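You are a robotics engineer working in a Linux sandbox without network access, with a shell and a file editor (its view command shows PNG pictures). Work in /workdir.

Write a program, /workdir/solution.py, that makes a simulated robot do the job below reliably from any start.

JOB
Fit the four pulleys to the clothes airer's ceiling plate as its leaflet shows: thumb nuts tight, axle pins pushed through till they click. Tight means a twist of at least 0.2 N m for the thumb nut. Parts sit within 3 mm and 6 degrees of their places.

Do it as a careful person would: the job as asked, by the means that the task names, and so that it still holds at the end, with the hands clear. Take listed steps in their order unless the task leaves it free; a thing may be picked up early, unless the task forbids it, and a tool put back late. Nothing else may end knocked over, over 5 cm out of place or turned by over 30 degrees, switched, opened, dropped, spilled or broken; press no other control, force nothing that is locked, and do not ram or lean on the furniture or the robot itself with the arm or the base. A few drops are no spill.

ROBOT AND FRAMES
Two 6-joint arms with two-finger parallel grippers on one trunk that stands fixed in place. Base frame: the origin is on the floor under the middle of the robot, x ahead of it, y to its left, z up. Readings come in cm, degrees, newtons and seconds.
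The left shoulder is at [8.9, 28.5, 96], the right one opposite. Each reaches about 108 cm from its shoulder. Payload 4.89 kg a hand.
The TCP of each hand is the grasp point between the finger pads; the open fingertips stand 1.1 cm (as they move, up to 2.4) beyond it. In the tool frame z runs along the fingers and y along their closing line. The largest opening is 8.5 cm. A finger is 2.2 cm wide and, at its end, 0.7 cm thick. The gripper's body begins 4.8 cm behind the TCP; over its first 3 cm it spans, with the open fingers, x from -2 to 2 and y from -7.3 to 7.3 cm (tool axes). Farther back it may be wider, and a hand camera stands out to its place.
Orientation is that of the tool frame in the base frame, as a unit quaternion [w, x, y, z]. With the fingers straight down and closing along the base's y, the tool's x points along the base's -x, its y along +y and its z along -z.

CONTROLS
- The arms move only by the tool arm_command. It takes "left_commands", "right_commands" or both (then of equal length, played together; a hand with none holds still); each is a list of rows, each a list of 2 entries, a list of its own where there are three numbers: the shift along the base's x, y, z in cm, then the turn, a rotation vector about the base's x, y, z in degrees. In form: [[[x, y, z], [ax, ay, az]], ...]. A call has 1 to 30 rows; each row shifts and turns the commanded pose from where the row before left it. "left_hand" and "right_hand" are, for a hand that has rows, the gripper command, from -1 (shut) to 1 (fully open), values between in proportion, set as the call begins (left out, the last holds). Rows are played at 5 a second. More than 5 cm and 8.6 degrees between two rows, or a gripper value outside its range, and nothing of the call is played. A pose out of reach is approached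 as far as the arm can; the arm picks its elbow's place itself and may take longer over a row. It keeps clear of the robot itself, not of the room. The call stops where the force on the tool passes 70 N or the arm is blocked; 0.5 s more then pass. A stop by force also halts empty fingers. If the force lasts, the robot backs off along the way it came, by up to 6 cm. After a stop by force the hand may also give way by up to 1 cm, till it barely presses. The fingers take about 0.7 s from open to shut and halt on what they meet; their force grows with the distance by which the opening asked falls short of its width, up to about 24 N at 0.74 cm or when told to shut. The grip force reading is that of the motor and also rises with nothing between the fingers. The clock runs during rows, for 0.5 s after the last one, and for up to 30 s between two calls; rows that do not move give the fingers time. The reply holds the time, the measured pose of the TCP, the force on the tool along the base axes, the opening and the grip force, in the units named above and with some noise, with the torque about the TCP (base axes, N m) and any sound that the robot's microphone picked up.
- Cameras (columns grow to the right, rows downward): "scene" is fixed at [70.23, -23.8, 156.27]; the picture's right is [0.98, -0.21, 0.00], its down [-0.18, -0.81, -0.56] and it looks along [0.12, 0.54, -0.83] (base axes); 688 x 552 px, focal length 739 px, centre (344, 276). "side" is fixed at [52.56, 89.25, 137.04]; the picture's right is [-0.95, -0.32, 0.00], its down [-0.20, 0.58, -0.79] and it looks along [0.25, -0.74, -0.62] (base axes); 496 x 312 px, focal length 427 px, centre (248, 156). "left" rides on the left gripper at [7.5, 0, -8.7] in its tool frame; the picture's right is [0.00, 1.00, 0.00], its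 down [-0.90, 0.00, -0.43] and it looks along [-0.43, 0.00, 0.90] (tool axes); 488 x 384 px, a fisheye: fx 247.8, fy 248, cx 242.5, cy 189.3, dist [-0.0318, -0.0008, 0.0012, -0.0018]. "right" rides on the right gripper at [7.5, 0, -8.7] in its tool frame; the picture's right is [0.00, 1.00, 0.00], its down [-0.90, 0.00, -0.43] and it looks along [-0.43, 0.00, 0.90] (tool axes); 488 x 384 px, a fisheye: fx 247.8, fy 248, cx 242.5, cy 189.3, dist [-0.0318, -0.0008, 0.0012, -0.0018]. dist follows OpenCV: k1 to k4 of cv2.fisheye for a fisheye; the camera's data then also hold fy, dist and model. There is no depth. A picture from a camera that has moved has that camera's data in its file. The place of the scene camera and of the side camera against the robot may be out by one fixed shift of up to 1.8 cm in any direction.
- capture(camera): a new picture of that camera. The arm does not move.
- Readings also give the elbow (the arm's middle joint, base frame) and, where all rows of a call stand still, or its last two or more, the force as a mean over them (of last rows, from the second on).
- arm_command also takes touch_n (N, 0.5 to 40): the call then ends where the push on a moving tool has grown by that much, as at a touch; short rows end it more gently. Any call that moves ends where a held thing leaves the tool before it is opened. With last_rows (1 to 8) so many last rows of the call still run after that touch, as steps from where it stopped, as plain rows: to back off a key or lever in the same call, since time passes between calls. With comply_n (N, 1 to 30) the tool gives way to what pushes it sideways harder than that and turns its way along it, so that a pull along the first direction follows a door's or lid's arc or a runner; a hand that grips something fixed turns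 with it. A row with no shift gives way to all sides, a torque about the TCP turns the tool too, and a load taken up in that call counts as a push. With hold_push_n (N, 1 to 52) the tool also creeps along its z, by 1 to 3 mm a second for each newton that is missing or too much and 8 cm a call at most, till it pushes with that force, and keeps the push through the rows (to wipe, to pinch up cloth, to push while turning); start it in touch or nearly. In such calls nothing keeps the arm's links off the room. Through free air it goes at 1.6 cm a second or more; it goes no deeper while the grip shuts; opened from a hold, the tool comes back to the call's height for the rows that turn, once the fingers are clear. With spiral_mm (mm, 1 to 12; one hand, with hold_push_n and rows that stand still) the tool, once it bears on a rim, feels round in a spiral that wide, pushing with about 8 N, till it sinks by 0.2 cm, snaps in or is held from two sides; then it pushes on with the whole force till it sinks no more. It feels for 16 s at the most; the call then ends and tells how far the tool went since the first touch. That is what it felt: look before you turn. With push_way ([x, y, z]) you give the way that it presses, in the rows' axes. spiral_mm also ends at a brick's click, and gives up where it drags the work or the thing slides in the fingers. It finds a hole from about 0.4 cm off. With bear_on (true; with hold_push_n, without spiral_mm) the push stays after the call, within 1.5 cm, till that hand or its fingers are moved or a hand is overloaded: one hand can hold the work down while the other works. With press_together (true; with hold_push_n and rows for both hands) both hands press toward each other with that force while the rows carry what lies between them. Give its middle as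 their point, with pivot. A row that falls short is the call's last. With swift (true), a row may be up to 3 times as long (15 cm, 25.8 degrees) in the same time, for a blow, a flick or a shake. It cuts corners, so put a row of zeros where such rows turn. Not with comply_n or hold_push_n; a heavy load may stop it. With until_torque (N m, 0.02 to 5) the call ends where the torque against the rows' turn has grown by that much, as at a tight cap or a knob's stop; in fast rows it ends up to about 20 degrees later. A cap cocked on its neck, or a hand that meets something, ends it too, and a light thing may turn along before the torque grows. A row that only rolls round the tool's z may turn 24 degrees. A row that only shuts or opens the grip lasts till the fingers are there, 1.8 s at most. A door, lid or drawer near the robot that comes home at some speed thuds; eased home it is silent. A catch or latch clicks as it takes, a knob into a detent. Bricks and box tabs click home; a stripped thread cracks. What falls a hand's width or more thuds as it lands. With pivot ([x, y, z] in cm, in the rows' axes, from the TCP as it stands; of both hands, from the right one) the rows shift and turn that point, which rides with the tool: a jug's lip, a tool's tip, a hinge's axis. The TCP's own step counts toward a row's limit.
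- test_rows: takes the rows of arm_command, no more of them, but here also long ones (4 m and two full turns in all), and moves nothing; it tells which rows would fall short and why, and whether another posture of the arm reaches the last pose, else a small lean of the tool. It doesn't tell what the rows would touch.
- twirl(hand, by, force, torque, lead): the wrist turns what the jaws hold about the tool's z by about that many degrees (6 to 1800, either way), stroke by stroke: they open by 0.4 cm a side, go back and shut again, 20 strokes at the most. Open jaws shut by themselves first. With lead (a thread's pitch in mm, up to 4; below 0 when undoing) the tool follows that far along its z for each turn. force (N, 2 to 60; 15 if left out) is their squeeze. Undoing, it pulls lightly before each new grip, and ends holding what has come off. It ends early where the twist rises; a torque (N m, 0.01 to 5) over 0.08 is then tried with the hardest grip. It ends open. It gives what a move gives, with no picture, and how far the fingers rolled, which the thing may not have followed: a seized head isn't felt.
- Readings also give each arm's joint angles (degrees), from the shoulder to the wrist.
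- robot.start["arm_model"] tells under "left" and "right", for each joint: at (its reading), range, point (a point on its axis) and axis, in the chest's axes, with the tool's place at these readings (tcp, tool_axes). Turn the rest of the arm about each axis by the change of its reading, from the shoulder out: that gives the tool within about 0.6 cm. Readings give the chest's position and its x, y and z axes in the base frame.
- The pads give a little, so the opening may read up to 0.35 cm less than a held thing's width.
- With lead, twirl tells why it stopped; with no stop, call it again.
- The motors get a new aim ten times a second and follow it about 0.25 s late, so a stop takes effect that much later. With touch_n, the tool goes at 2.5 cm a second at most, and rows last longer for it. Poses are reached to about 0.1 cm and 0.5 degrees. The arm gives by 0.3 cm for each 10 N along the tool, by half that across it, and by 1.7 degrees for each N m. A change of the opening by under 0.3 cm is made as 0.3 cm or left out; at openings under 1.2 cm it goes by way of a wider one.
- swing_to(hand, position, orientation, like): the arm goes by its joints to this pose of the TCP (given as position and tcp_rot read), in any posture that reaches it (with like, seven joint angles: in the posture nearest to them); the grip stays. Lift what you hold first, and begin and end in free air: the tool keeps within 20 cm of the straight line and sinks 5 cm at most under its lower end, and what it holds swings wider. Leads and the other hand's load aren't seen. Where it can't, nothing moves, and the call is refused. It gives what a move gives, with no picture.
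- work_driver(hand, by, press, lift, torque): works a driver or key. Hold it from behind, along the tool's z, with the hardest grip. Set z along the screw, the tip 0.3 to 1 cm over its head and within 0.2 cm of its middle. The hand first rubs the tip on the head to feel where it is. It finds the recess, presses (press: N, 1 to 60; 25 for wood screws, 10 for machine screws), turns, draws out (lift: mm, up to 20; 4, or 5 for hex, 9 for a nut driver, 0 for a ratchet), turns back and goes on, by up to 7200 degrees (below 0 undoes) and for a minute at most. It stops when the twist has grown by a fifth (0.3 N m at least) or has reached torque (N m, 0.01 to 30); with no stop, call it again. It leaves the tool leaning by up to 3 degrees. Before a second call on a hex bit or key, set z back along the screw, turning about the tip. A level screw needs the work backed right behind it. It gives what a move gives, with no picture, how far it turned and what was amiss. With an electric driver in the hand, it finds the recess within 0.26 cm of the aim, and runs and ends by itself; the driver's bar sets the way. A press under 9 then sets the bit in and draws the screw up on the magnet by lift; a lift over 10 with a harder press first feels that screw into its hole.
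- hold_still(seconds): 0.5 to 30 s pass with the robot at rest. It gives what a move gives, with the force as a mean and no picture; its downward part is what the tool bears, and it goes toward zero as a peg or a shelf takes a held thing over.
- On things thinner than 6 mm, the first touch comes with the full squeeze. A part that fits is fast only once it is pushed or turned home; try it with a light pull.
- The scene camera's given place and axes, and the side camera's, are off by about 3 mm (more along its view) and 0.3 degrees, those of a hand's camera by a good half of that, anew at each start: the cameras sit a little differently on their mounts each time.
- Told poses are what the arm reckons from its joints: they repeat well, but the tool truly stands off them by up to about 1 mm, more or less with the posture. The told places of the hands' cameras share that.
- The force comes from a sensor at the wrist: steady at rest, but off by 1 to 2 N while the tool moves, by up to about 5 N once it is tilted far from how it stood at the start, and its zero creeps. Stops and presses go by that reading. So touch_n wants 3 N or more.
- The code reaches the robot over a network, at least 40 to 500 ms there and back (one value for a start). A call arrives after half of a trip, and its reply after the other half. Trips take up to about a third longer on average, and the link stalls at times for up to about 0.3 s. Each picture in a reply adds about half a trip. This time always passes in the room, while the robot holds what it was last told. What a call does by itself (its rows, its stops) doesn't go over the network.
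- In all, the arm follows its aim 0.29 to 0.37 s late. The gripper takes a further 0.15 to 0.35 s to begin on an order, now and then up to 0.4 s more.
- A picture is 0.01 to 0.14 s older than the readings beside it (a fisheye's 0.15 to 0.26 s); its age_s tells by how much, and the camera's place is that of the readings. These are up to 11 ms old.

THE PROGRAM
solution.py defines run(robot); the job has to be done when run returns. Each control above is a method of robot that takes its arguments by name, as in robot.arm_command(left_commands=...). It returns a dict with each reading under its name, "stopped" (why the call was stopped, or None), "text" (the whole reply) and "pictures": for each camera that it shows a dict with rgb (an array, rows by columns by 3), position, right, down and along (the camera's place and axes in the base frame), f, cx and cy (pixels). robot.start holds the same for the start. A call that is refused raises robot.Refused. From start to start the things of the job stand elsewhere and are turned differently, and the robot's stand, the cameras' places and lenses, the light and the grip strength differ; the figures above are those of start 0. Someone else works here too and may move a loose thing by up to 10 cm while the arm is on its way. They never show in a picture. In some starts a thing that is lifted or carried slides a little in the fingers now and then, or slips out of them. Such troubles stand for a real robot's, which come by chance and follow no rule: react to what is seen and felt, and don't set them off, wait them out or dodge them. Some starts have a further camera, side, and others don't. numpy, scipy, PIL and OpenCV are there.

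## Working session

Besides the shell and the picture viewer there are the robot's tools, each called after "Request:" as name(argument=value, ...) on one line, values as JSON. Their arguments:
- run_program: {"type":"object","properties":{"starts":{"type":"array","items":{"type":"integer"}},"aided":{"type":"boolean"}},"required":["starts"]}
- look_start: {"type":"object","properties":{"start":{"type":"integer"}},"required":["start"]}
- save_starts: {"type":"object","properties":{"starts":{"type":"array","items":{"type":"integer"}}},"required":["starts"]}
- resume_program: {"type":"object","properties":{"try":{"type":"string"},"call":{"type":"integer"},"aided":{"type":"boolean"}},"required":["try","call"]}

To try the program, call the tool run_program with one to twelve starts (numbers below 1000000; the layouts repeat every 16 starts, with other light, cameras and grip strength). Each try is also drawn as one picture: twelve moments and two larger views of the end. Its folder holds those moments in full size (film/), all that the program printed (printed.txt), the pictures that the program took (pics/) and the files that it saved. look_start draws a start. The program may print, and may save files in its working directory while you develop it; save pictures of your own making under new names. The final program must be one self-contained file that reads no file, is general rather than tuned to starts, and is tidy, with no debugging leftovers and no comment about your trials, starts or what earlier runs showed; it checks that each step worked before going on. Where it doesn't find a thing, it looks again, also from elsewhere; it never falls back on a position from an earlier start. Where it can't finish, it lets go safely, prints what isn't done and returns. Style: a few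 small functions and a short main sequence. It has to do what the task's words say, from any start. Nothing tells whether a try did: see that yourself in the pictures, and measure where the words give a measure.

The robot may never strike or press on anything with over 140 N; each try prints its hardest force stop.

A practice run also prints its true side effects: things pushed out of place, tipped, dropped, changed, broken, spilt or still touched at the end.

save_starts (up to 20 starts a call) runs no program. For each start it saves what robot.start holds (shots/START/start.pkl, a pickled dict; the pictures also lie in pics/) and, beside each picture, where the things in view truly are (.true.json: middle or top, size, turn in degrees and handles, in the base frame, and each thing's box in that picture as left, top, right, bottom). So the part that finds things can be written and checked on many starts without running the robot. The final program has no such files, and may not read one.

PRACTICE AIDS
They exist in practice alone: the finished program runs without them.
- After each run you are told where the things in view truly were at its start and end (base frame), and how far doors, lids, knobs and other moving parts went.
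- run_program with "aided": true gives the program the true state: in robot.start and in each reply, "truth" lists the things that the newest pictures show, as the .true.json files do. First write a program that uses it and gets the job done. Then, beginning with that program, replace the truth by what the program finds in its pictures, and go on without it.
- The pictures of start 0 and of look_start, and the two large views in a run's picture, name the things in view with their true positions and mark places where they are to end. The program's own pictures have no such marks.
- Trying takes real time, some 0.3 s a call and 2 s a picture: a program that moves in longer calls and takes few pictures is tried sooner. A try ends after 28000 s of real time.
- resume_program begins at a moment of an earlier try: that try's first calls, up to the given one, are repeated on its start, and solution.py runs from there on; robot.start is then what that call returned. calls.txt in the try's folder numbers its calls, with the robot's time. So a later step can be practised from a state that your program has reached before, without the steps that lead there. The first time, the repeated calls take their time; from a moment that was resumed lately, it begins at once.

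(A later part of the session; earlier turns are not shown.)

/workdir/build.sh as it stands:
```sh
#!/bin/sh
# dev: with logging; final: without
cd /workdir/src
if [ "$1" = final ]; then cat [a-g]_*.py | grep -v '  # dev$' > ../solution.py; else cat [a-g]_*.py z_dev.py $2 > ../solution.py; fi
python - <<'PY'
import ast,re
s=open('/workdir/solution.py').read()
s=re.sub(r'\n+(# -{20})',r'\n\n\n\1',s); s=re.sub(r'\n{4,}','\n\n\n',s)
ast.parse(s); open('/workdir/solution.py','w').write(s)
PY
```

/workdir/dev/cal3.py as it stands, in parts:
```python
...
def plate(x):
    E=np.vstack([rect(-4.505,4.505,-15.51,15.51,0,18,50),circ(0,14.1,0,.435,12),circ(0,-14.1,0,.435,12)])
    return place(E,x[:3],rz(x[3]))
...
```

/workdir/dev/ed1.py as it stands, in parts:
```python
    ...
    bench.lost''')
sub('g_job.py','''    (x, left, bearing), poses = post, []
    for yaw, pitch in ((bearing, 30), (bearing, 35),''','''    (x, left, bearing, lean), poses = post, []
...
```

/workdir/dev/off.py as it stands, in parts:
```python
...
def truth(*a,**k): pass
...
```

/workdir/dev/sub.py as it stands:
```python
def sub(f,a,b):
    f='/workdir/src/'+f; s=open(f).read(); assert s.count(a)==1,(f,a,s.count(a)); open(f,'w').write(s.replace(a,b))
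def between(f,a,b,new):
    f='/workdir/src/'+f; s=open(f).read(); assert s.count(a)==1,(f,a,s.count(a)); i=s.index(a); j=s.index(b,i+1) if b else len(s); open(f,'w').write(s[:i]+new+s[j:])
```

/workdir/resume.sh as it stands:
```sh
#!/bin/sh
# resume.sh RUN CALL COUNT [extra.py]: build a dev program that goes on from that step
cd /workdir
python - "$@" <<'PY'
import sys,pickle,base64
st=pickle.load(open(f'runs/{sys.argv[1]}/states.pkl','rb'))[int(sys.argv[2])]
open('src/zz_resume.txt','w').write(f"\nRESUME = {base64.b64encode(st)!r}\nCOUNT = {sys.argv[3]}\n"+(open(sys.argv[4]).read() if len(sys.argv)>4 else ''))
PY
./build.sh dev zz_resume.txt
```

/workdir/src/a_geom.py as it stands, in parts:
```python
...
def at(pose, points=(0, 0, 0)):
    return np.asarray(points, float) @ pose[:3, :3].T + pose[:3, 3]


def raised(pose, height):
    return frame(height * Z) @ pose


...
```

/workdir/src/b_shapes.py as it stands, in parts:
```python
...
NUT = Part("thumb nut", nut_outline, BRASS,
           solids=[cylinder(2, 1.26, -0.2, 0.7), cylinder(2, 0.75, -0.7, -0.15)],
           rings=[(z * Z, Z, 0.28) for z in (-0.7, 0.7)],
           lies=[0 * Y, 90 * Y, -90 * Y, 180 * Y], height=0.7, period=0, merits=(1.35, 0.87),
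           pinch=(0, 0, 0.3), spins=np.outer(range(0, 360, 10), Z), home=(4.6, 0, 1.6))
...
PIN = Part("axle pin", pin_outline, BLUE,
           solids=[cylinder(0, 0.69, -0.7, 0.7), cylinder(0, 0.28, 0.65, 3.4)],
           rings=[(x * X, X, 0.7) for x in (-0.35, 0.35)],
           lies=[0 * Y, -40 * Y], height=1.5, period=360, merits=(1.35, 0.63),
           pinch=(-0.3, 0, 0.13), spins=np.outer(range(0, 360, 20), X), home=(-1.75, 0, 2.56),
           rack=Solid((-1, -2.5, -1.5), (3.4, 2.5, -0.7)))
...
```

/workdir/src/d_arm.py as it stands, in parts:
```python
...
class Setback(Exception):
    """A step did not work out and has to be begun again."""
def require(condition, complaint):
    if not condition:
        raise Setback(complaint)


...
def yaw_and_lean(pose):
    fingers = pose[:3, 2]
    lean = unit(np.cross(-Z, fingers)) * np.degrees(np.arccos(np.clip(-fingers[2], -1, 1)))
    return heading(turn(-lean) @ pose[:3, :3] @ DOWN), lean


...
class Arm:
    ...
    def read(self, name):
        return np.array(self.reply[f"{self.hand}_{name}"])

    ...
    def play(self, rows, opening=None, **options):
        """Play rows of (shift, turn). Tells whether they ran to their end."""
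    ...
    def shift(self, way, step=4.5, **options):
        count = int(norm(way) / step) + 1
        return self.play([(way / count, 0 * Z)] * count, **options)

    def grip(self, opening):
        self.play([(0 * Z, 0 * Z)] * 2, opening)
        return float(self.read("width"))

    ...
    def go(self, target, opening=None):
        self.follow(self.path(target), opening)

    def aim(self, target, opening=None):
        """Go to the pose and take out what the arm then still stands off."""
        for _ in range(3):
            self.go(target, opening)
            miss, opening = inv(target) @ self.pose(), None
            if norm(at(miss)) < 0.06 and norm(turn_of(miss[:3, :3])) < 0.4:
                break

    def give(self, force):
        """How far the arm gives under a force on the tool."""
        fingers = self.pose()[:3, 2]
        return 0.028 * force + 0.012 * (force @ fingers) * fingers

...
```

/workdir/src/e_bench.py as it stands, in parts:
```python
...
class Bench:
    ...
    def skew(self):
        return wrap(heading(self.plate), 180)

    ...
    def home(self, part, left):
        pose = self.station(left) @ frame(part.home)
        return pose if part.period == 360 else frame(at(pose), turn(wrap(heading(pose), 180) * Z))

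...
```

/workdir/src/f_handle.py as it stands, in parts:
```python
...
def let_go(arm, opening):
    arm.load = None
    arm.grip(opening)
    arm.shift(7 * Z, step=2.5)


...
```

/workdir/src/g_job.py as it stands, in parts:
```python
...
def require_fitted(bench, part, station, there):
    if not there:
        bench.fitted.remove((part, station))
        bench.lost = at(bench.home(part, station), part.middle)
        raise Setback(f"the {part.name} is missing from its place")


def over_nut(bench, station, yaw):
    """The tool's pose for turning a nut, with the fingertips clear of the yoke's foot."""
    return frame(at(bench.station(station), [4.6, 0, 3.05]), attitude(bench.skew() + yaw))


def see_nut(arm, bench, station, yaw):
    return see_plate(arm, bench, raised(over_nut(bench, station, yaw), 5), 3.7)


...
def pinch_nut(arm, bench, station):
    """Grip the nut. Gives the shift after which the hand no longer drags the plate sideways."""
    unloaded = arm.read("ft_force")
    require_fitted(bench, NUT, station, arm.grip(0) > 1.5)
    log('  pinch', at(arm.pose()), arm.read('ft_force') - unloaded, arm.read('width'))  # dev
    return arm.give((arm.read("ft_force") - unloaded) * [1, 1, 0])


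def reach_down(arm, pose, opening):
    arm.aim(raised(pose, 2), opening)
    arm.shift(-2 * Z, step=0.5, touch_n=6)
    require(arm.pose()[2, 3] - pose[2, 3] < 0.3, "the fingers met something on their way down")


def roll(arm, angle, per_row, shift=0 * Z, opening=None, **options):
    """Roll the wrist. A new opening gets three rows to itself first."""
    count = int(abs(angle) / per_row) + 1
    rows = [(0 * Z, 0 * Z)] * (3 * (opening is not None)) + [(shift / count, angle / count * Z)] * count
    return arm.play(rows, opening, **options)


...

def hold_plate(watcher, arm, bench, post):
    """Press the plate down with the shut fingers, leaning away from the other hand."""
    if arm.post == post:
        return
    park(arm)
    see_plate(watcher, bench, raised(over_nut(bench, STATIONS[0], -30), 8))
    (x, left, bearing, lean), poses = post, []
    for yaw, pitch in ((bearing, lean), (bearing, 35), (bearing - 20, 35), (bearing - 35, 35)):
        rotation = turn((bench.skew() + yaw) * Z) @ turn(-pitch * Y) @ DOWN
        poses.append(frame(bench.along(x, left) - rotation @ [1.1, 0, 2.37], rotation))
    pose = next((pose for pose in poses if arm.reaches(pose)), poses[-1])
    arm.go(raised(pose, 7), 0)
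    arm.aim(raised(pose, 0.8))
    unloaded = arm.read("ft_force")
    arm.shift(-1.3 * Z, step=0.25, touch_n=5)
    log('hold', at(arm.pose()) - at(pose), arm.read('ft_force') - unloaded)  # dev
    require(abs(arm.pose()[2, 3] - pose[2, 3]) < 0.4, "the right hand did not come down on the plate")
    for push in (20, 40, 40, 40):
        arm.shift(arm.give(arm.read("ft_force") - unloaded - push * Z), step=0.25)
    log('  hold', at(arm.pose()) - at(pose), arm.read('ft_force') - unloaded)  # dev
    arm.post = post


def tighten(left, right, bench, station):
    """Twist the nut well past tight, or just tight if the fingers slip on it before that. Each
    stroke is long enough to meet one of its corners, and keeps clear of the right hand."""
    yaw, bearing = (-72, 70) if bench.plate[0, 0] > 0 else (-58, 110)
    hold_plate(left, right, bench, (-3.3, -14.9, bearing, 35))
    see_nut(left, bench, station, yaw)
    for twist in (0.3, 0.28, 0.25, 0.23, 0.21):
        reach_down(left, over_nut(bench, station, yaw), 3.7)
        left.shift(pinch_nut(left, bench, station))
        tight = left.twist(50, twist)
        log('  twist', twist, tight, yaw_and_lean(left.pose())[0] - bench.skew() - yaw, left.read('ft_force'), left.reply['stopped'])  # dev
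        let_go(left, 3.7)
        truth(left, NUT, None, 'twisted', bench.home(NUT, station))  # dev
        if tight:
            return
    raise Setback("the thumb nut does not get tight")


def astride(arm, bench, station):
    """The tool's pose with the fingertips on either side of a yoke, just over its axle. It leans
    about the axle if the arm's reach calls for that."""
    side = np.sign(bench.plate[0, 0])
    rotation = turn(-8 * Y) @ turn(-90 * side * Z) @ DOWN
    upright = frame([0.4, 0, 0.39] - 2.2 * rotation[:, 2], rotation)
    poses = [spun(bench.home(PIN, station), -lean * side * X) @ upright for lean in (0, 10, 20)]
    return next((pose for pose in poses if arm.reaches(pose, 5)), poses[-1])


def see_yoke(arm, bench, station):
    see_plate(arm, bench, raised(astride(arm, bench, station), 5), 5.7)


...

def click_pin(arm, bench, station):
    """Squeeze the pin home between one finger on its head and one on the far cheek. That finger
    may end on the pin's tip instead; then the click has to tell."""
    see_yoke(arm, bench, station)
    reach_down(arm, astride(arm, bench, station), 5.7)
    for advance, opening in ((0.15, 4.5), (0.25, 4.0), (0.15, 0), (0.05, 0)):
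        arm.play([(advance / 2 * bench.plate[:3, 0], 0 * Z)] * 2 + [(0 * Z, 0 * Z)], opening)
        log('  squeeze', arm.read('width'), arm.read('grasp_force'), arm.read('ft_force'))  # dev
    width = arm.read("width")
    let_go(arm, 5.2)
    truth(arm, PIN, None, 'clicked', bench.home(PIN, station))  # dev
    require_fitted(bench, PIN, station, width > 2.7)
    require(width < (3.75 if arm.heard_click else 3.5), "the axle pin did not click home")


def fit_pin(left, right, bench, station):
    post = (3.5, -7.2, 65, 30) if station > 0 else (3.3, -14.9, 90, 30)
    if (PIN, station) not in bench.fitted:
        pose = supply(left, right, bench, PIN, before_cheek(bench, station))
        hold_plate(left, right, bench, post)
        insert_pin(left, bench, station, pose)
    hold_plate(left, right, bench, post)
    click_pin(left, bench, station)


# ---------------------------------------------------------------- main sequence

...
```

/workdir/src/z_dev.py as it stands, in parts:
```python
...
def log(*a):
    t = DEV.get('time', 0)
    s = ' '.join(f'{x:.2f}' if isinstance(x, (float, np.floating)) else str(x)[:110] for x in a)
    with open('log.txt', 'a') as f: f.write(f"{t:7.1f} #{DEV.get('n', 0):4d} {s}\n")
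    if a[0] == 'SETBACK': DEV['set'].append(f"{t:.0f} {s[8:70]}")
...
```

```bash
cd /workdir/dev; cat > ed3.py <<'E'
from sub import *
sub('g_job.py','''def hold_plate(watcher, arm, bench, post):''','''def press(arm, pose, force):
    """Bring the shut fingers down on the thing that they meet at the pose, and press on it."""
    arm.aim(raised(pose, 0.8), 0)
    unloaded = arm.read("ft_force")
    arm.shift(-1.3 * Z, step=0.25, touch_n=5)
    log('press', at(arm.pose()) - at(pose), arm.read('ft_force') - unloaded)  # dev
    require(abs(arm.pose()[2, 3] - pose[2, 3]) < 0.4, "the fingers did not come down where they should")
    for push in (20, 40, force, force):
        arm.shift(arm.give(arm.read("ft_force") - unloaded - push * Z), step=0.25)
    log('  press', at(arm.pose()) - at(pose), arm.read('ft_force') - unloaded)  # dev


def hold_plate(watcher, arm, bench, post):''')
sub('g_job.py','''    arm.aim(raised(pose, 0.8))
    unloaded = arm.read("ft_force")
    arm.shift(-1.3 * Z, step=0.25, touch_n=5)
    log('hold', at(arm.pose()) - at(pose), arm.read('ft_force') - unloaded)  # dev
    require(abs(arm.pose()[2, 3] - pose[2, 3]) < 0.4, "the right hand did not come down on the plate")
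    for push in (20, 40, 40, 40):
        arm.shift(arm.give(arm.read("ft_force") - unloaded - push * Z), step=0.25)
    log('  hold', at(arm.pose()) - at(pose), arm.read('ft_force') - unloaded)  # dev
    arm.post = post
''','''    press(arm, pose, 40)
    arm.post = post
''')
s=open('../src/g_job.py').read()
a=s.index('def tighten(');b=s.index('def astride(')
s=s[:a]+'''def twist_by_rim(arm, bench, station, yaw, torque):
    """Twist the pinched nut through one of its corners. Tells whether it took the torque (N m)."""
    reach_down(arm, over_nut(bench, station, yaw), 3.7)
    arm.shift(pinch_nut(arm, bench, station))
    tight = arm.twist(50, torque)
    log('  twist', torque, tight, yaw_and_lean(arm.pose())[0] - bench.skew() - yaw, arm.read('ft_force'), arm.reply['stopped'])  # dev
    let_go(arm, 3.7)
    return tight


def twist_by_top(arm, bench, station, yaw, torque):
    """The same with the fingertips pressed on the nut, for a grip that is too weak for its rim."""
    pose = raised(over_nut(bench, station, yaw), 1)
    arm.go(raised(pose, 3), 0)
    press(arm, pose, 55)
    roll(arm, -45, 2, until_torque=torque)
    tight = "torque" in (arm.reply["stopped"] or "")
    log('  top twist', torque, tight, yaw_and_lean(arm.pose())[0] - bench.skew() - yaw, arm.read('ft_force'), arm.read('ft_torque'), arm.reply['stopped'])  # dev
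    arm.shift(7 * Z, step=1)
    return tight


def tighten(left, right, bench, station):
    """Twist the nut well past tight, or just tight if the fingers slip on it before that. The
    hands stand so that they keep clear of each other."""
    yaw, bearing = (-72, 70) if bench.plate[0, 0] > 0 else (-58, 110)
    hold_plate(left, right, bench, (-3.3, -14.9, bearing, 35))
    see_nut(left, bench, station, yaw)
    for twist, torque in LADDER:
        tight = twist(left, bench, station, yaw, torque)
        truth(left, NUT, None, 'twisted', bench.home(NUT, station))  # dev
        if tight:
            return
    raise Setback("the thumb nut does not get tight")


'''+s[b:]
open('../src/g_job.py','w').write(s)
E
python ed3.py; cd ..; cat > dev/t_top2.py <<'E'

LADDER = [(twist_by_top, t) for t in (0.4, 0.36, 0.33, 0.3, 0.27, 0.24)]
E
./resume.sh 036_start485 313 4 dev/t_top2.py
```

```text
(no output)
```

Request:
resume_program(try="036_start485", call=313, aided=true)

```text
start 485: the program ran to its end; ended at 1025 s after 135 calls; force stops 0; side effects: none; picture: runs/038_start485/film.png
truly, at the start (base frame, cm): ceiling plate middle [81.1, 11.6, 72.9], turned 92.0 degrees; pulley yoke middle [96.4, 28.0, 73.7], turned -108.0 degrees; pulley wheel middle [72.7, 40.9, 74.4], turned -95.0 degrees; pulley yoke middle [82.1, 32.5, 73.7], turned -100.0 degrees; pulley wheel middle [77.6, 40.4, 74.4], turned -95.0 degrees; pulley yoke middle [93.5, 12.8, 73.7], turned -104.0 degrees; pulley wheel middle [82.6, 40.0, 74.4], turned -95.0 degrees; pulley yoke middle [92.7, 7.2, 73.7], turned -87.0 degrees; pulley wheel middle [87.6, 39.5, 74.4], turned -95.0 degrees; thumb nut middle [67.7, -2.0, 72.7], turned -20.0 degrees; axle pin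 middle [69.5, 31.9, 73.5], turned -93.0 degrees; thumb nut middle [68.4, 8.8, 72.7], turned -176.0 degrees; axle pin middle [69.2, 26.9, 73.5], turned -93.0 degrees; thumb nut middle [104.6, -3.9, 72.7], turned -136.0 degrees; axle pin middle [68.9, 21.9, 73.5], turned -93.0 degrees; thumb nut middle [98.5, -2.6, 72.7], turned 134.0 degrees
truly, at the end (base frame, cm): ceiling plate middle [80.9, 11.4, 72.9], turned 92.0 degrees; pulley yoke middle [81.1, 0.6, 74.1], turned 92.0 degrees; pulley wheel middle [72.7, 40.9, 74.4], turned -95.0 degrees; pulley yoke middle [80.3, 22.2, 74.1], turned 92.0 degrees; pulley wheel middle [77.6, 40.4, 74.4], turned -95.0 degrees; pulley yoke middle [80.5, 15.0, 74.1], turned 92.0 degrees; pulley wheel middle [82.6, 40.0, 74.4], turned -95.0 degrees; pulley yoke middle [80.8, 7.8, 74.1], turned 92.0 degrees; pulley wheel middle [87.6, 39.5, 74.4], turned -95.0 degrees; thumb nut middle [78.5, 14.9, 73.4], turned 7.0 degrees; axle pin middle [69.5, 31.9, 73.5], turned -93.0 degrees; thumb nut middle [78.2, 22.1, 73.4], turned -165.0 degrees; axle pin middle [69.2, 26.9, 73.5], turned -93.0 degrees; thumb nut middle [79.0, 0.5, 73.4], turned -113.0 degrees; axle pin middle [68.9, 21.9, 73.5], turned -93.0 degrees; thumb nut middle [78.7, 7.7, 73.4], turned 143.0 degrees
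All four pulleys are fitted, the nuts tight and the pins home.
END 1025.0
```

```bash
cd /workdir; grep -E "STEP|twist|press|SETBACK|STOPPED" runs/038_start485/log.txt | cut -c1-220
```

```text
    0.0 # 313 STEP tighten thumb nut 1
  782.7 # 319 press [ 0.02 -0.02  0.  ] [0.2 0.4 0.3]
  788.0 # 323   press [-0.   -0.04 -0.02] [ 1.3 -0.6 37.4]
  795.4 # 328 press [ 0.05 -0.    0.06] [-0.3  0.   0.3]
  801.3 # 332   press [ 0.04 -0.01  0.05] [-0.3  0.3 43.2]
  809.9 # 333   top twist 0.40 False -44.24 [-5.5 -2.7 54.1] [-0.13  0.34  0.29] None
  813.2 # 335    TRUE twisted thumb nut [-0.04  0.06 -0.6 ] yaw -164.00 tilt 0 [72.7, 74.1]
  821.3 # 340 press [-0.03  0.02  0.05] [-0.3  0.   1.4]
  827.2 # 344   press [ 0.02 -0.    0.05] [-0.4  1.  53.2]
  832.2 # 345   top twist 0.36 True -26.56 [-0.5  0.2  0.7] [-0.03  0.01 -0.02] stopped in row 16 (left hand): the torque grew by the amount asked; the commanded pose is now the measured one
  834.6 # 347    TRUE twisted thumb nut [-0.04  0.06 -0.6 ] yaw -165.00 tilt 0 [72.7, 74.1]
  834.6 # 347 STEP tighten thumb nut 2
  842.7 # 353 press [ 0.04 -0.01  0.06] [-0.1  0.2  0.4]
  848.8 # 357   press [ 0.01 -0.02  0.07] [-2.3 -0.1 51.8]
  856.6 # 358   top twist 0.40 False -44.42 [-5.7 -3.5 53.1] [0.04 0.35 0.35] None
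  859.0 # 360    TRUE twisted thumb nut [ 0.   0.1 -0.6] yaw 8.00 tilt 0 [72.7, 74.1]
  864.7 # 363 press [-0.02 -0.01  0.07] [-0.4 -0.2  0. ]
  870.8 # 367   press [-0.04 -0.02  0.05] [-3.2 -0.3 52.2]
  876.0 # 368   top twist 0.36 True -33.23 [-1.5  0.1  4.3] [-0.01  0.05  0.01] stopped in row 19 (left hand): the torque grew by the amount asked; the commanded pose is now the measured one
  878.4 # 370    TRUE twisted thumb nut [ 0.   0.1 -0.6] yaw 7.00 tilt 0 [72.7, 74.1]
  878.4 # 370 STEP tighten thumb nut 3
  888.6 # 377 press [-0.06 -0.    0.08] [-0.4  0.4  1.5]
  894.6 # 381   press [-0.06 -0.    0.08] [-2.3 -0.9 53.1]
  902.1 # 382   top twist 0.40 False -44.64 [-5.6 -4.  53.3] [0.   0.38 0.32] None
  904.5 # 384    TRUE twisted thumb nut [ 0.03  0.14 -0.6 ] yaw 144.00 tilt 0 [72.7, 74.1]
  911.4 # 388 press [0.05 0.02 0.06] [0.  0.1 0.2]
  917.5 # 392   press [0.03 0.03 0.06] [-0.9  0.1 50.8]
  924.1 # 393   top twist 0.36 False -44.88 [-6.7 -6.9 53.5] [0.07 0.32 0.33] None
  926.6 # 395    TRUE twisted thumb nut [ 0.03  0.14 -0.6 ] yaw 143.00 tilt 0 [72.7, 74.1]
  934.8 # 400 press [ 0.01 -0.08  0.06] [0.4 0.6 0.7]
  940.9 # 404   press [-0.03 -0.07  0.06] [-1.4 -0.9 52.9]
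  942.5 # 405   top twist 0.33 True -3.94 [-2.7  1.   4.7] [0.02 0.11 0.02] stopped in row 3 (left hand): the torque grew by the amount asked; the commanded pose is now the measured one
  944.9 # 407    TRUE twisted thumb nut [ 0.03  0.14 -0.6 ] yaw 143.00 tilt 0 [72.7, 74.1]
  944.9 # 407 STEP tighten thumb nut 4
  953.2 # 413 press [0.01 0.01 0.04] [ 0.3 -0.1  0.4]
  959.2 # 417   press [-0.02  0.01  0.04] [-1.5  2.1 52.8]
  966.3 # 418   top twist 0.40 False -44.65 [-5.7 -2.8 53.1] [-0.1   0.33  0.32] None
  968.7 # 420    TRUE twisted thumb nut [ 0.02  0.02 -0.6 ] yaw -111.00 tilt 0 [72.7, 74.1]
  975.6 # 424 press [ 0.01 -0.04  0.06] [-0.3  0.1  0.7]
  981.9 # 428   press [-0.02 -0.04  0.06] [-2.7  0.  51.6]
  989.8 # 429   top twist 0.36 False -44.49 [-9.8 -4.4 53.4] [0.16 0.36 0.38] None
  992.2 # 431    TRUE twisted thumb nut [ 0.02  0.02 -0.6 ] yaw -112.00 tilt 0 [72.7, 74.1]
  999.2 # 435 press [0.02 0.03 0.06] [0.4 0.5 0.4]
 1005.2 # 439   press [0.01 0.04 0.06] [-5.5  1.4 53.6]
 1007.7 # 440   top twist 0.33 True -6.61 [-1.6  0.7  4.5] [0.03 0.02 0.  ] stopped in row 6 (left hand): the torque grew by the amount asked; the commanded pose is now the measured one
 1010.2 # 442    TRUE twisted thumb nut [ 0.02  0.02 -0.6 ] yaw -113.00 tilt 0 [72.7, 74.1]
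```

```bash
cd /workdir; grep -c HEARD runs/038_start485/log.txt; cd dev; cat > ed4.py <<'E'
from sub import *
sub('g_job.py','''    for twist, torque in LADDER:
''','''    for twist, torque in ((twist_by_rim, 0.3), (twist_by_top, 0.3), (twist_by_top, 0.27),
                          (twist_by_rim, 0.24), (twist_by_top, 0.23)):
''')
s=open('../src/g_job.py').read()
a=s.index('def click_pin(');b=s.index('def fit_pin(')
s=s[:a]+'''def click_pin(arm, bench, station):
    """Squeeze the pin home between one finger on its head and one on the far cheek; the arm helps
    a weak grip. The far finger may end on the pin's tip; then the click has to tell."""
    def squeeze(advance, opening):
        arm.play([(advance / 2, 0 * Z)] * 2 + [(0 * Z, 0 * Z)], opening)
        log('  squeeze', arm.read('width'), arm.read('grasp_force'), arm.read('ft_force'))  # dev

    def home():
        return arm.read("width") < (3.75 if arm.heard_click else 3.3)

    see_yoke(arm, bench, station)
    reach_down(arm, astride(arm, bench, station), 5.7)
    axis, unloaded = bench.plate[:3, 0], arm.read("ft_force")
    for advance, opening in ((0.15, 4.5), (0.25, 4.0), (0.15, 0), (0.05, 0)):
        squeeze(advance * axis, opening)
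    for push in (10, 12, 14, 16, 18, 18, 18):
        if not home():
            squeeze(arm.give((push + (arm.read("ft_force") - unloaded) @ axis) * axis), 0)
    there, clicked = arm.read("width") > 2.7, home()
    let_go(arm, 5.2)
    truth(arm, PIN, None, 'clicked', bench.home(PIN, station))  # dev
    require_fitted(bench, PIN, station, there)
    require(clicked, "the axle pin did not click home")


'''+s[b:]
open('../src/g_job.py','w').write(s)
E
python ed4.py; cd ..; sed -n '/STEP fit axle pin 1/,/SETBACK/p' runs/036_start485/log.txt | tail -22 | cut -c1-150; grep -h "squeeze" runs/0{20,21,22,23,24,25,26,27,36}_start*/log.txt 2>/dev/null | awk '{for(i=1;i<=NF;i++) if($i=="squeeze") print $(i+1)}' | awk 'NR%4==0' | sort -n | uniq -c | tr '\n' ';'; cat > dev/t_click.py <<'E'

_resume = dev_resume
def dev_resume(steps, left, right, bench):
    _resume(steps, left, right, bench)
    return [("click", lambda l, r, b: click_pin(l, b, 10.8))]
E
./resume.sh 036_start485 775 1 dev/t_click.py
```

```text
0
 1969.4 # 940   pin 3.11 [0. 0. 0.] [-3.11  0.   -0.03]
 1970.7 # 941   pin 2.92 [-0.28  0.32 -0.1 ] [-2.92 -0.05 -0.1 ]
 1971.9 # 942   pin 2.67 [-0.38  0.32  0.3 ] [-2.67  0.   -0.03]
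 1973.1 # 943   pin 2.43 [-1.31 -0.13  1.8 ] [-2.43  0.03 -0.  ]
 1974.3 # 944   pin 2.25 [-0.4  -0.08  0.3 ] [-2.25 -0.01  0.02]
 1975.5 # 945   pin 2.03 [-0.22 -0.39 -0.1 ] [-2.03  0.02  0.02]
 1976.8 # 946   pin 1.88 [-3.06 -0.93 -0.4 ] [-1.88  0.01  0.02]
 1978.0 # 947   pin 1.78 [-4.83 -0.33 -0.5 ] [-1.78  0.01  0.03]
 1979.0 # 948   pin 1.52 [-1.2  -0.03  0.6 ] [-1.52  0.02  0.01]
 1980.2 # 949   pin 1.40 [-2.45  1.04  0.1 ] [-1.4   0.01  0.05]
 1981.4 # 950   pin 1.23 [-3.33 -0.52 -0.5 ] [-1.23 -0.01  0.02]
 1982.6 # 951   pin 1.21 [-5.42  1.6  -1.4 ] [-1.21 -0.02  0.03]
 1983.7 # 952   pin 1.15 [-5.82 -0.28  0.7 ] [-1.15  0.01  0.05]
 1984.7 # 953   pin 1.11 [-7.88  0.64  0.3 ] [-1.11  0.    0.03]
 1988.5 # 957    TRUE inserted axle pin [-1.01 -0.18  0.04] yaw -0.18 tilt 91 [74.0, 75.9]
 1992.4 # 959 plate [80.59 11.31 72.4 ] -176.76 0.84
 1997.6 # 962   squeeze 4.61 2.6 [-3.   1.1  1.7]
 1999.0 # 963   squeeze 4.49 8.8 [4.5 0.8 0.3]
 2005.2 # 964    HEARD : snap
 2005.2 # 964   squeeze 3.64 19.8 [-4.7  2.1  4.3]
 2006.7 # 965   squeeze 3.64 19.8 [-5.1  2.3  4.7]
 2010.5 # 968    TRUE clicked axle pin [-0.08 -0.12  0.04] yaw 0.76 tilt 90 [74.1, 75.9]
      1 1.68;      1 1.69;      1 1.71;      5 3.11;     12 3.12;      5 3.13;     47 3.15;     80 3.16;     52 3.17;      1 3.2;      1 3.37;      2 3.59;      6 3.6;      5 3.63;     16 3.64;      6 3.65;      1 4.08;
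```

Request:
resume_program(try="036_start485", call=763, aided=true)

```text
start 485: the program ran to its end; ended at 1713 s after 26 calls; force stops 0; side effects: none; picture: runs/039_start485/film.png
truly, at the start (base frame, cm): ceiling plate middle [81.1, 11.6, 72.9], turned 92.0 degrees; pulley yoke middle [96.4, 28.0, 73.7], turned -108.0 degrees; pulley wheel middle [72.7, 40.9, 74.4], turned -95.0 degrees; pulley yoke middle [82.1, 32.5, 73.7], turned -100.0 degrees; pulley wheel middle [77.6, 40.4, 74.4], turned -95.0 degrees; pulley yoke middle [93.5, 12.8, 73.7], turned -104.0 degrees; pulley wheel middle [82.6, 40.0, 74.4], turned -95.0 degrees; pulley yoke middle [92.7, 7.2, 73.7], turned -87.0 degrees; pulley wheel middle [87.6, 39.5, 74.4], turned -95.0 degrees; thumb nut middle [67.7, -2.0, 72.7], turned -20.0 degrees; axle pin middle [69.5, 31.9, 73.5], turned -93.0 degrees; thumb nut middle [68.4, 8.8, 72.7], turned -176.0 degrees; axle pin middle [69.2, 26.9, 73.5], turned -93.0 degrees; thumb nut middle [104.6, -3.9, 72.7], turned -136.0 degrees; axle pin middle [68.9, 21.9, 73.5], turned -93.0 degrees; thumb nut middle [98.5, -2.6, 72.7], turned 134.0 degrees
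truly, at the end (base frame, cm): ceiling plate middle [80.3, 11.4, 72.9], turned 94.0 degrees; pulley yoke middle [80.9, 0.7, 74.1], turned 94.0 degrees; pulley wheel middle [83.4, 0.9, 74.9], turned -86.0 degrees; pulley yoke middle [79.4, 22.2, 74.1], turned 94.0 degrees; pulley wheel middle [82.8, 8.1, 74.9], turned -86.0 degrees; pulley yoke middle [79.9, 15.0, 74.1], turned 94.0 degrees; pulley wheel middle [81.9, 22.4, 74.9], turned -86.0 degrees; pulley yoke middle [80.4, 7.9, 74.1], turned 94.0 degrees; pulley wheel middle [82.3, 15.2, 74.9], turned -86.0 degrees; thumb nut middle [77.8, 14.8, 73.4], turned 9.0 degrees; axle pin middle [69.5, 31.8, 73.5], turned -93.0 degrees; thumb nut middle [77.2, 22.0, 73.4], turned -161.0 degrees; axle pin middle [69.2, 26.8, 73.5], turned -93.0 degrees; thumb nut middle [78.8, 0.5, 73.4], turned -111.0 degrees; axle pin middle [82.3, 22.4, 75.0], turned 93.0 degrees; thumb nut middle [78.3, 7.7, 73.4], turned 141.0 degrees
All four pulleys are fitted, the nuts tight and the pins home.
END 1712.4
```

```bash
cd /workdir; cut -c1-200 runs/039_start485/log.txt
```

```text
    0.0 # 775 STEP click
 1667.3 # 777 plate [80.75 11.3  72.4 ] -177.64 0.95
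 1674.9 # 782   squeeze 4.56 1.6 [ 3.  -0.3  0.8]
 1676.3 # 783   squeeze 4.28 5.5 [10.   0.4  0.5]
 1682.6 # 784   squeeze 4.05 19.5 [6.2 1.2 2.4]
 1684.0 # 785   squeeze 4.0 19.9 [10.   2.   1.6]
 1685.4 # 786   squeeze 4.0 19.7 [10.4  2.2  2.1]
 1686.8 # 787   squeeze 4.0 19.9 [9.9 2.1 2. ]
 1688.2 # 788   squeeze 3.96 19.7 [11.3  1.5  1.2]
 1689.7 # 789   squeeze 3.88 19.6 [11.3  1.4  1.5]
 1691.1 # 790   squeeze 3.72 19.7 [11.7  1.2  2.3]
 1692.5 # 791   squeeze 3.52 20.0 [12.7  3.   4.5]
 1693.9 # 792    HEARD : snap
 1693.9 # 792   squeeze 3.25 20.4 [11.4  2.9  4.2]
 1697.5 # 795    TRUE clicked axle pin [ 0.63 -0.23  0.04] yaw 0.64 tilt 90 [74.1, 75.9]
```

```bash
cd /workdir/dev; cat > ed5.py <<'E'
from sub import *
sub('g_job.py','def press(arm, pose, force):','def press(arm, pose):')
sub('g_job.py','for push in (20, 40, force, force):','for push in (20, 40, 53, 53):')
sub('g_job.py','press(arm, pose, 40)','press(arm, pose)')
sub('g_job.py','press(arm, pose, 55)','press(arm, pose)')
sub('g_job.py','(3.75 if arm.heard_click else 3.3)','(3.75 if arm.heard_click else 3.22)')
E
python ed5.py; cd ..; for f in runs/0*_start*/log.txt; do grep -h "squeeze" $f | awk -v f=$f '{for(i=1;i<=NF;i++) if($i=="squeeze" && $(i+2)>m) m=$(i+2)} END{if(m) print m, f}'; done | sed 's#runs/0.._start##; s#/log.txt##' | sort -n | awk '!s[$2]++{printf "%s(%s) ", $1,$2}'; echo; sed -n '/^def press/,/^def astride/p' src/g_job.py
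```

```text
20.4(485) 21.6(304) 21.8(323) 22.2(235) 22.6(404) 22.7(328) 22.9(324) 23.0(336) 23.3(406) 23.5(415) 23.9(224) 24.9(456) 25.1(332) 25.2(419) 25.6(309) 26.0(315) 26.1(407) 26.8(401) 27.4(445) 27.5(416) 27.7(405) 28.1(228) 29.0(231) 29.1(441) 29.3(230) 30.2(438) 31.7(229) 31.9(440) 32.0(327) 32.1(310) 32.9(226) 32.9(418) 33.2(444) 33.3(426) 34.1(232) 34.2(442) 34.2(494) 34.9(227) 35.1(402) 35.9(317) 36.0(447) 36.4(411) 36.8(233) 36.9(414) 37.2(443) 37.8(225) 38.1(400) 38.2(307) 38.2(409) 40.0(420) 40.3(305) 40.3(313) 40.3(439) 41.0(425) 41.2(421) 41.2(453) 42.3(314) 42.3(319) 42.3(403) 42.4(408) 42.8(321) 43.0(322) 43.1(234) 43.1(450) 43.9(410) 44.2(412) 44.2(413) 44.4(318) 45.0(446) 45.6(306) 
def press(arm, pose):
    """Bring the shut fingers down on the thing that they meet at the pose, and press on it."""
    arm.aim(raised(pose, 0.8), 0)
    unloaded = arm.read("ft_force")
    arm.shift(-1.3 * Z, step=0.25, touch_n=5)
    log('press', at(arm.pose()) - at(pose), arm.read('ft_force') - unloaded)  # dev
    require(abs(arm.pose()[2, 3] - pose[2, 3]) < 0.4, "the fingers did not come down where they should")
    for push in (20, 40, 53, 53):
        arm.shift(arm.give(arm.read("ft_force") - unloaded - push * Z), step=0.25)
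    log('  press', at(arm.pose()) - at(pose), arm.read('ft_force') - unloaded)  # dev


def hold_plate(watcher, arm, bench, post):
    """Press the plate down with the shut fingers, leaning away from the other hand."""
    if arm.post == post:
        return
    park(arm)
    see_plate(watcher, bench, raised(over_nut(bench, STATIONS[0], -30), 8))
    (x, left, bearing, lean), poses = post, []
    for yaw, pitch in ((bearing, lean), (bearing, 35), (bearing - 20, 35), (bearing - 35, 35)):
        rotation = turn((bench.skew() + yaw) * Z) @ turn(-pitch * Y) @ DOWN
        poses.append(frame(bench.along(x, left) - rotation @ [1.1, 0, 2.37], rotation))
    pose = next((pose for pose in poses if arm.reaches(pose)), poses[-1])
    arm.go(raised(pose, 7), 0)
    press(arm, pose)
    arm.post = post


def twist_by_rim(arm, bench, station, yaw, torque):
    """Twist the pinched nut through one of its corners. Tells whether it took the torque (N m)."""
    reach_down(arm, over_nut(bench, station, yaw), 3.7)
    arm.shift(pinch_nut(arm, bench, station))
    tight = arm.twist(50, torque)
    log('  twist', torque, tight, yaw_and_lean(arm.pose())[0] - bench.skew() - yaw, arm.read('ft_force'), arm.reply['stopped'])  # dev
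    let_go(arm, 3.7)
    return tight


def twist_by_top(arm, bench, station, yaw, torque):
    """The same with the fingertips pressed on the nut, for a grip that is too weak for its rim."""
    pose = raised(over_nut(bench, station, yaw), 1)
    arm.go(raised(pose, 3), 0)
    press(arm, pose)
    roll(arm, -45, 2, until_torque=torque)
    tight = "torque" in (arm.reply["stopped"] or "")
    log('  top twist', torque, tight, yaw_and_lean(arm.pose())[0] - bench.skew() - yaw, arm.read('ft_force'), arm.read('ft_torque'), arm.reply['stopped'])  # dev
    arm.shift(7 * Z, step=1)
    return tight


def tighten(left, right, bench, station):
    """Twist the nut well past tight, or just tight if the fingers slip on it before that. The
    hands stand so that they keep clear of each other."""
    yaw, bearing = (-72, 70) if bench.plate[0, 0] > 0 else (-58, 110)
    hold_plate(left, right, bench, (-3.3, -14.9, bearing, 35))
    see_nut(left, bench, station, yaw)
    for twist, torque in ((twist_by_rim, 0.3), (twist_by_top, 0.3), (twist_by_top, 0.27),
                          (twist_by_rim, 0.24), (twist_by_top, 0.23)):
        tight = twist(left, bench, station, yaw, torque)
        truth(left, NUT, None, 'twisted', bench.home(NUT, station))  # dev
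        if tight:
            return
    raise Setback("the thumb nut does not get tight")


def astride(arm, bench, station):
```

```bash
cd /workdir/dev; python - <<'E'
from sub import *
sub('g_job.py','tight = "torque" in (arm','tight = "the torque grew" in (arm')
E
cd ..; ./build.sh
```

```text
(no output)
```

Request:
run_program(starts=[485,304,323], aided=true)

```text
start 485: the program ran to its end; ended at 1633 s after 804 calls; force stops 0; side effects: none; picture: runs/040_start485/film.png
truly, at the start (base frame, cm): ceiling plate middle [81.1, 11.6, 72.9], turned 92.0 degrees; pulley yoke middle [96.4, 28.0, 73.7], turned -108.0 degrees; pulley wheel middle [72.7, 40.9, 74.4], turned -95.0 degrees; pulley yoke middle [82.1, 32.5, 73.7], turned -100.0 degrees; pulley wheel middle [77.6, 40.4, 74.4], turned -95.0 degrees; pulley yoke middle [93.5, 12.8, 73.7], turned -104.0 degrees; pulley wheel middle [82.6, 40.0, 74.4], turned -95.0 degrees; pulley yoke middle [92.7, 7.2, 73.7], turned -87.0 degrees; pulley wheel middle [87.6, 39.5, 74.4], turned -95.0 degrees; thumb nut middle [67.7, -2.0, 72.7], turned -20.0 degrees; axle pin middle [69.5, 31.9, 73.5], turned -93.0 degrees; thumb nut middle [68.4, 8.8, 72.7], turned -176.0 degrees; axle pin middle [69.2, 26.9, 73.5], turned -93.0 degrees; thumb nut middle [104.6, -3.9, 72.7], turned -136.0 degrees; axle pin middle [68.9, 21.9, 73.5], turned -93.0 degrees; thumb nut middle [98.5, -2.6, 72.7], turned 134.0 degrees
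truly, at the end (base frame, cm): ceiling plate middle [80.5, 11.5, 72.9], turned 93.0 degrees; pulley yoke middle [80.8, 0.7, 74.1], turned 93.0 degrees; pulley wheel middle [83.2, 0.8, 74.9], turned -87.0 degrees; pulley yoke middle [79.7, 22.3, 74.1], turned 92.0 degrees; pulley wheel middle [83.1, 8.0, 74.9], turned -87.0 degrees; pulley yoke middle [80.1, 15.0, 74.1], turned 92.0 degrees; pulley wheel middle [82.3, 22.4, 74.9], turned -88.0 degrees; pulley yoke middle [80.5, 7.9, 74.1], turned 92.0 degrees; pulley wheel middle [82.6, 15.1, 74.9], turned -88.0 degrees; thumb nut middle [78.0, 15.0, 73.4], turned 0.0 degrees; axle pin middle [83.7, 0.8, 75.0], turned 93.0 degrees; thumb nut middle [77.7, 22.1, 73.4], turned -163.0 degrees; axle pin middle [83.5, 8.0, 75.0], turned 93.0 degrees; thumb nut middle [78.7, 0.6, 73.4], turned -118.0 degrees; axle pin middle [82.7, 22.4, 75.0], turned 93.0 degrees; thumb nut middle [78.4, 7.8, 73.4], turned 146.0 degrees
While trying to tighten thumb nut 2: the thumb nut does not get tight.
All four pulleys are fitted, the nuts tight and the pins home.
END 1632.8

start 304: the program ran to its end; ended at 1187 s after 678 calls; force stops 0; side effects: none; picture: runs/040_start304/film.png
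truly, at the start (base frame, cm): ceiling plate middle [78.5, 26.3, 72.9], turned -86.0 degrees; pulley yoke middle [93.1, 42.5, 73.7], turned -67.0 degrees; pulley wheel middle [69.9, 47.8, 74.4], turned -92.0 degrees; pulley yoke middle [94.8, 31.6, 73.7], turned -120.0 degrees; pulley wheel middle [74.9, 47.6, 74.4], turned -92.0 degrees; pulley yoke middle [93.7, 24.6, 73.7], turned -96.0 degrees; pulley wheel middle [79.9, 47.4, 74.4], turned -92.0 degrees; pulley yoke middle [97.0, 17.8, 73.7], turned -110.0 degrees; pulley wheel middle [84.9, 47.3, 74.4], turned -92.0 degrees; thumb nut middle [88.0, 10.5, 72.7], turned 164.0 degrees; axle pin middle [65.4, 37.0, 73.5], turned -88.0 degrees; thumb nut middle [102.0, 10.6, 72.7], turned -117.0 degrees; axle pin middle [65.5, 32.0, 73.5], turned -88.0 degrees; thumb nut middle [69.7, 6.0, 72.7], turned -36.0 degrees; axle pin middle [65.7, 27.0, 73.5], turned -88.0 degrees; thumb nut middle [75.6, 6.5, 72.7], turned 133.0 degrees
truly, at the end (base frame, cm): ceiling plate middle [78.7, 26.3, 72.9], turned -86.0 degrees; pulley yoke middle [78.1, 37.2, 74.1], turned -86.0 degrees; pulley wheel middle [77.2, 15.4, 74.9], turned -85.0 degrees; pulley yoke middle [79.7, 15.6, 74.1], turned -86.0 degrees; pulley wheel middle [75.5, 37.0, 74.9], turned -86.0 degrees; pulley yoke middle [78.6, 30.0, 74.1], turned -86.0 degrees; pulley wheel middle [76.1, 29.8, 74.9], turned -86.0 degrees; pulley yoke middle [79.2, 22.7, 74.1], turned -86.0 degrees; pulley wheel middle [76.6, 22.6, 74.9], turned -86.0 degrees; thumb nut middle [80.2, 37.3, 73.4], turned 173.0 degrees; axle pin middle [75.1, 37.0, 75.0], turned -86.0 degrees; thumb nut middle [81.8, 15.7, 73.4], turned -118.0 degrees; axle pin middle [76.8, 15.4,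 75.0], turned -85.0 degrees; thumb nut middle [81.2, 22.9, 73.4], turned -23.0 degrees; axle pin middle [75.7, 29.7, 75.0], turned -86.0 degrees; thumb nut middle [80.7, 30.1, 73.4], turned 152.0 degrees
All four pulleys are fitted, the nuts tight and the pins home.
END 1187.4

start 323: the program ran to its end; ended at 1236 s after 702 calls; force stops 0; side effects: none; picture: runs/040_start323/film.png
truly, at the start (base frame, cm): ceiling plate middle [86.3, 17.5, 72.9], turned -90.0 degrees; pulley yoke middle [98.2, 30.1, 73.7], turned -98.0 degrees; pulley wheel middle [83.4, 38.2, 74.4], turned -89.0 degrees; pulley yoke middle [96.1, 21.2, 73.7], turned -77.0 degrees; pulley wheel middle [88.4, 38.3, 74.4], turned -89.0 degrees; pulley yoke middle [98.8, 15.6, 73.7], turned -89.0 degrees; pulley wheel middle [93.4, 38.3, 74.4], turned -89.0 degrees; pulley yoke middle [97.0, 2.0, 73.7], turned -101.0 degrees; pulley wheel middle [98.4, 38.4, 74.4], turned -89.0 degrees; thumb nut middle [79.4, -2.6, 72.7], turned -119.0 degrees; axle pin middle [74.8, 27.6, 73.5], turned -82.0 degrees; thumb nut middle [77.6, 5.2, 72.7], turned -53.0 degrees; axle pin middle [75.5, 22.6, 73.5], turned -82.0 degrees; thumb nut middle [70.6, -1.3, 72.7], turned -2.0 degrees; axle pin middle [76.2, 17.6, 73.5], turned -82.0 degrees; thumb nut middle [68.6, 7.0, 72.7], turned 124.0 degrees
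truly, at the end (base frame, cm): ceiling plate middle [86.3, 17.4, 72.9], turned -91.0 degrees; pulley yoke middle [86.6, 28.2, 74.1], turned -91.0 degrees; pulley wheel middle [84.1, 28.3, 74.9], turned -91.0 degrees; pulley yoke middle [86.5, 21.0, 74.1], turned -90.0 degrees; pulley wheel middle [84.0, 21.0, 74.9], turned -90.0 degrees; pulley yoke middle [86.5, 13.9, 74.1], turned -91.0 degrees; pulley wheel middle [83.9, 13.9, 74.9], turned -91.0 degrees; pulley yoke middle [86.4, 6.6, 74.1], turned -91.0 degrees; pulley wheel middle [83.9, 6.6, 74.9], turned -90.0 degrees; thumb nut middle [88.5, 13.8, 73.4], turned -111.0 degrees; axle pin middle [83.7, 28.3, 75.0], turned -91.0 degrees; thumb nut middle [88.7, 28.2, 73.4], turned -45.0 degrees; axle pin middle [83.6, 21.0, 75.0], turned -90.0 degrees; thumb nut middle [88.5, 6.6, 73.4], turned 8.0 degrees; axle pin middle [83.5, 6.6, 75.0], turned -91.0 degrees; thumb nut middle [88.6, 21.0, 73.4], turned 133.0 degrees
All four pulleys are fitted, the nuts tight and the pins home.
END 1235.6
```

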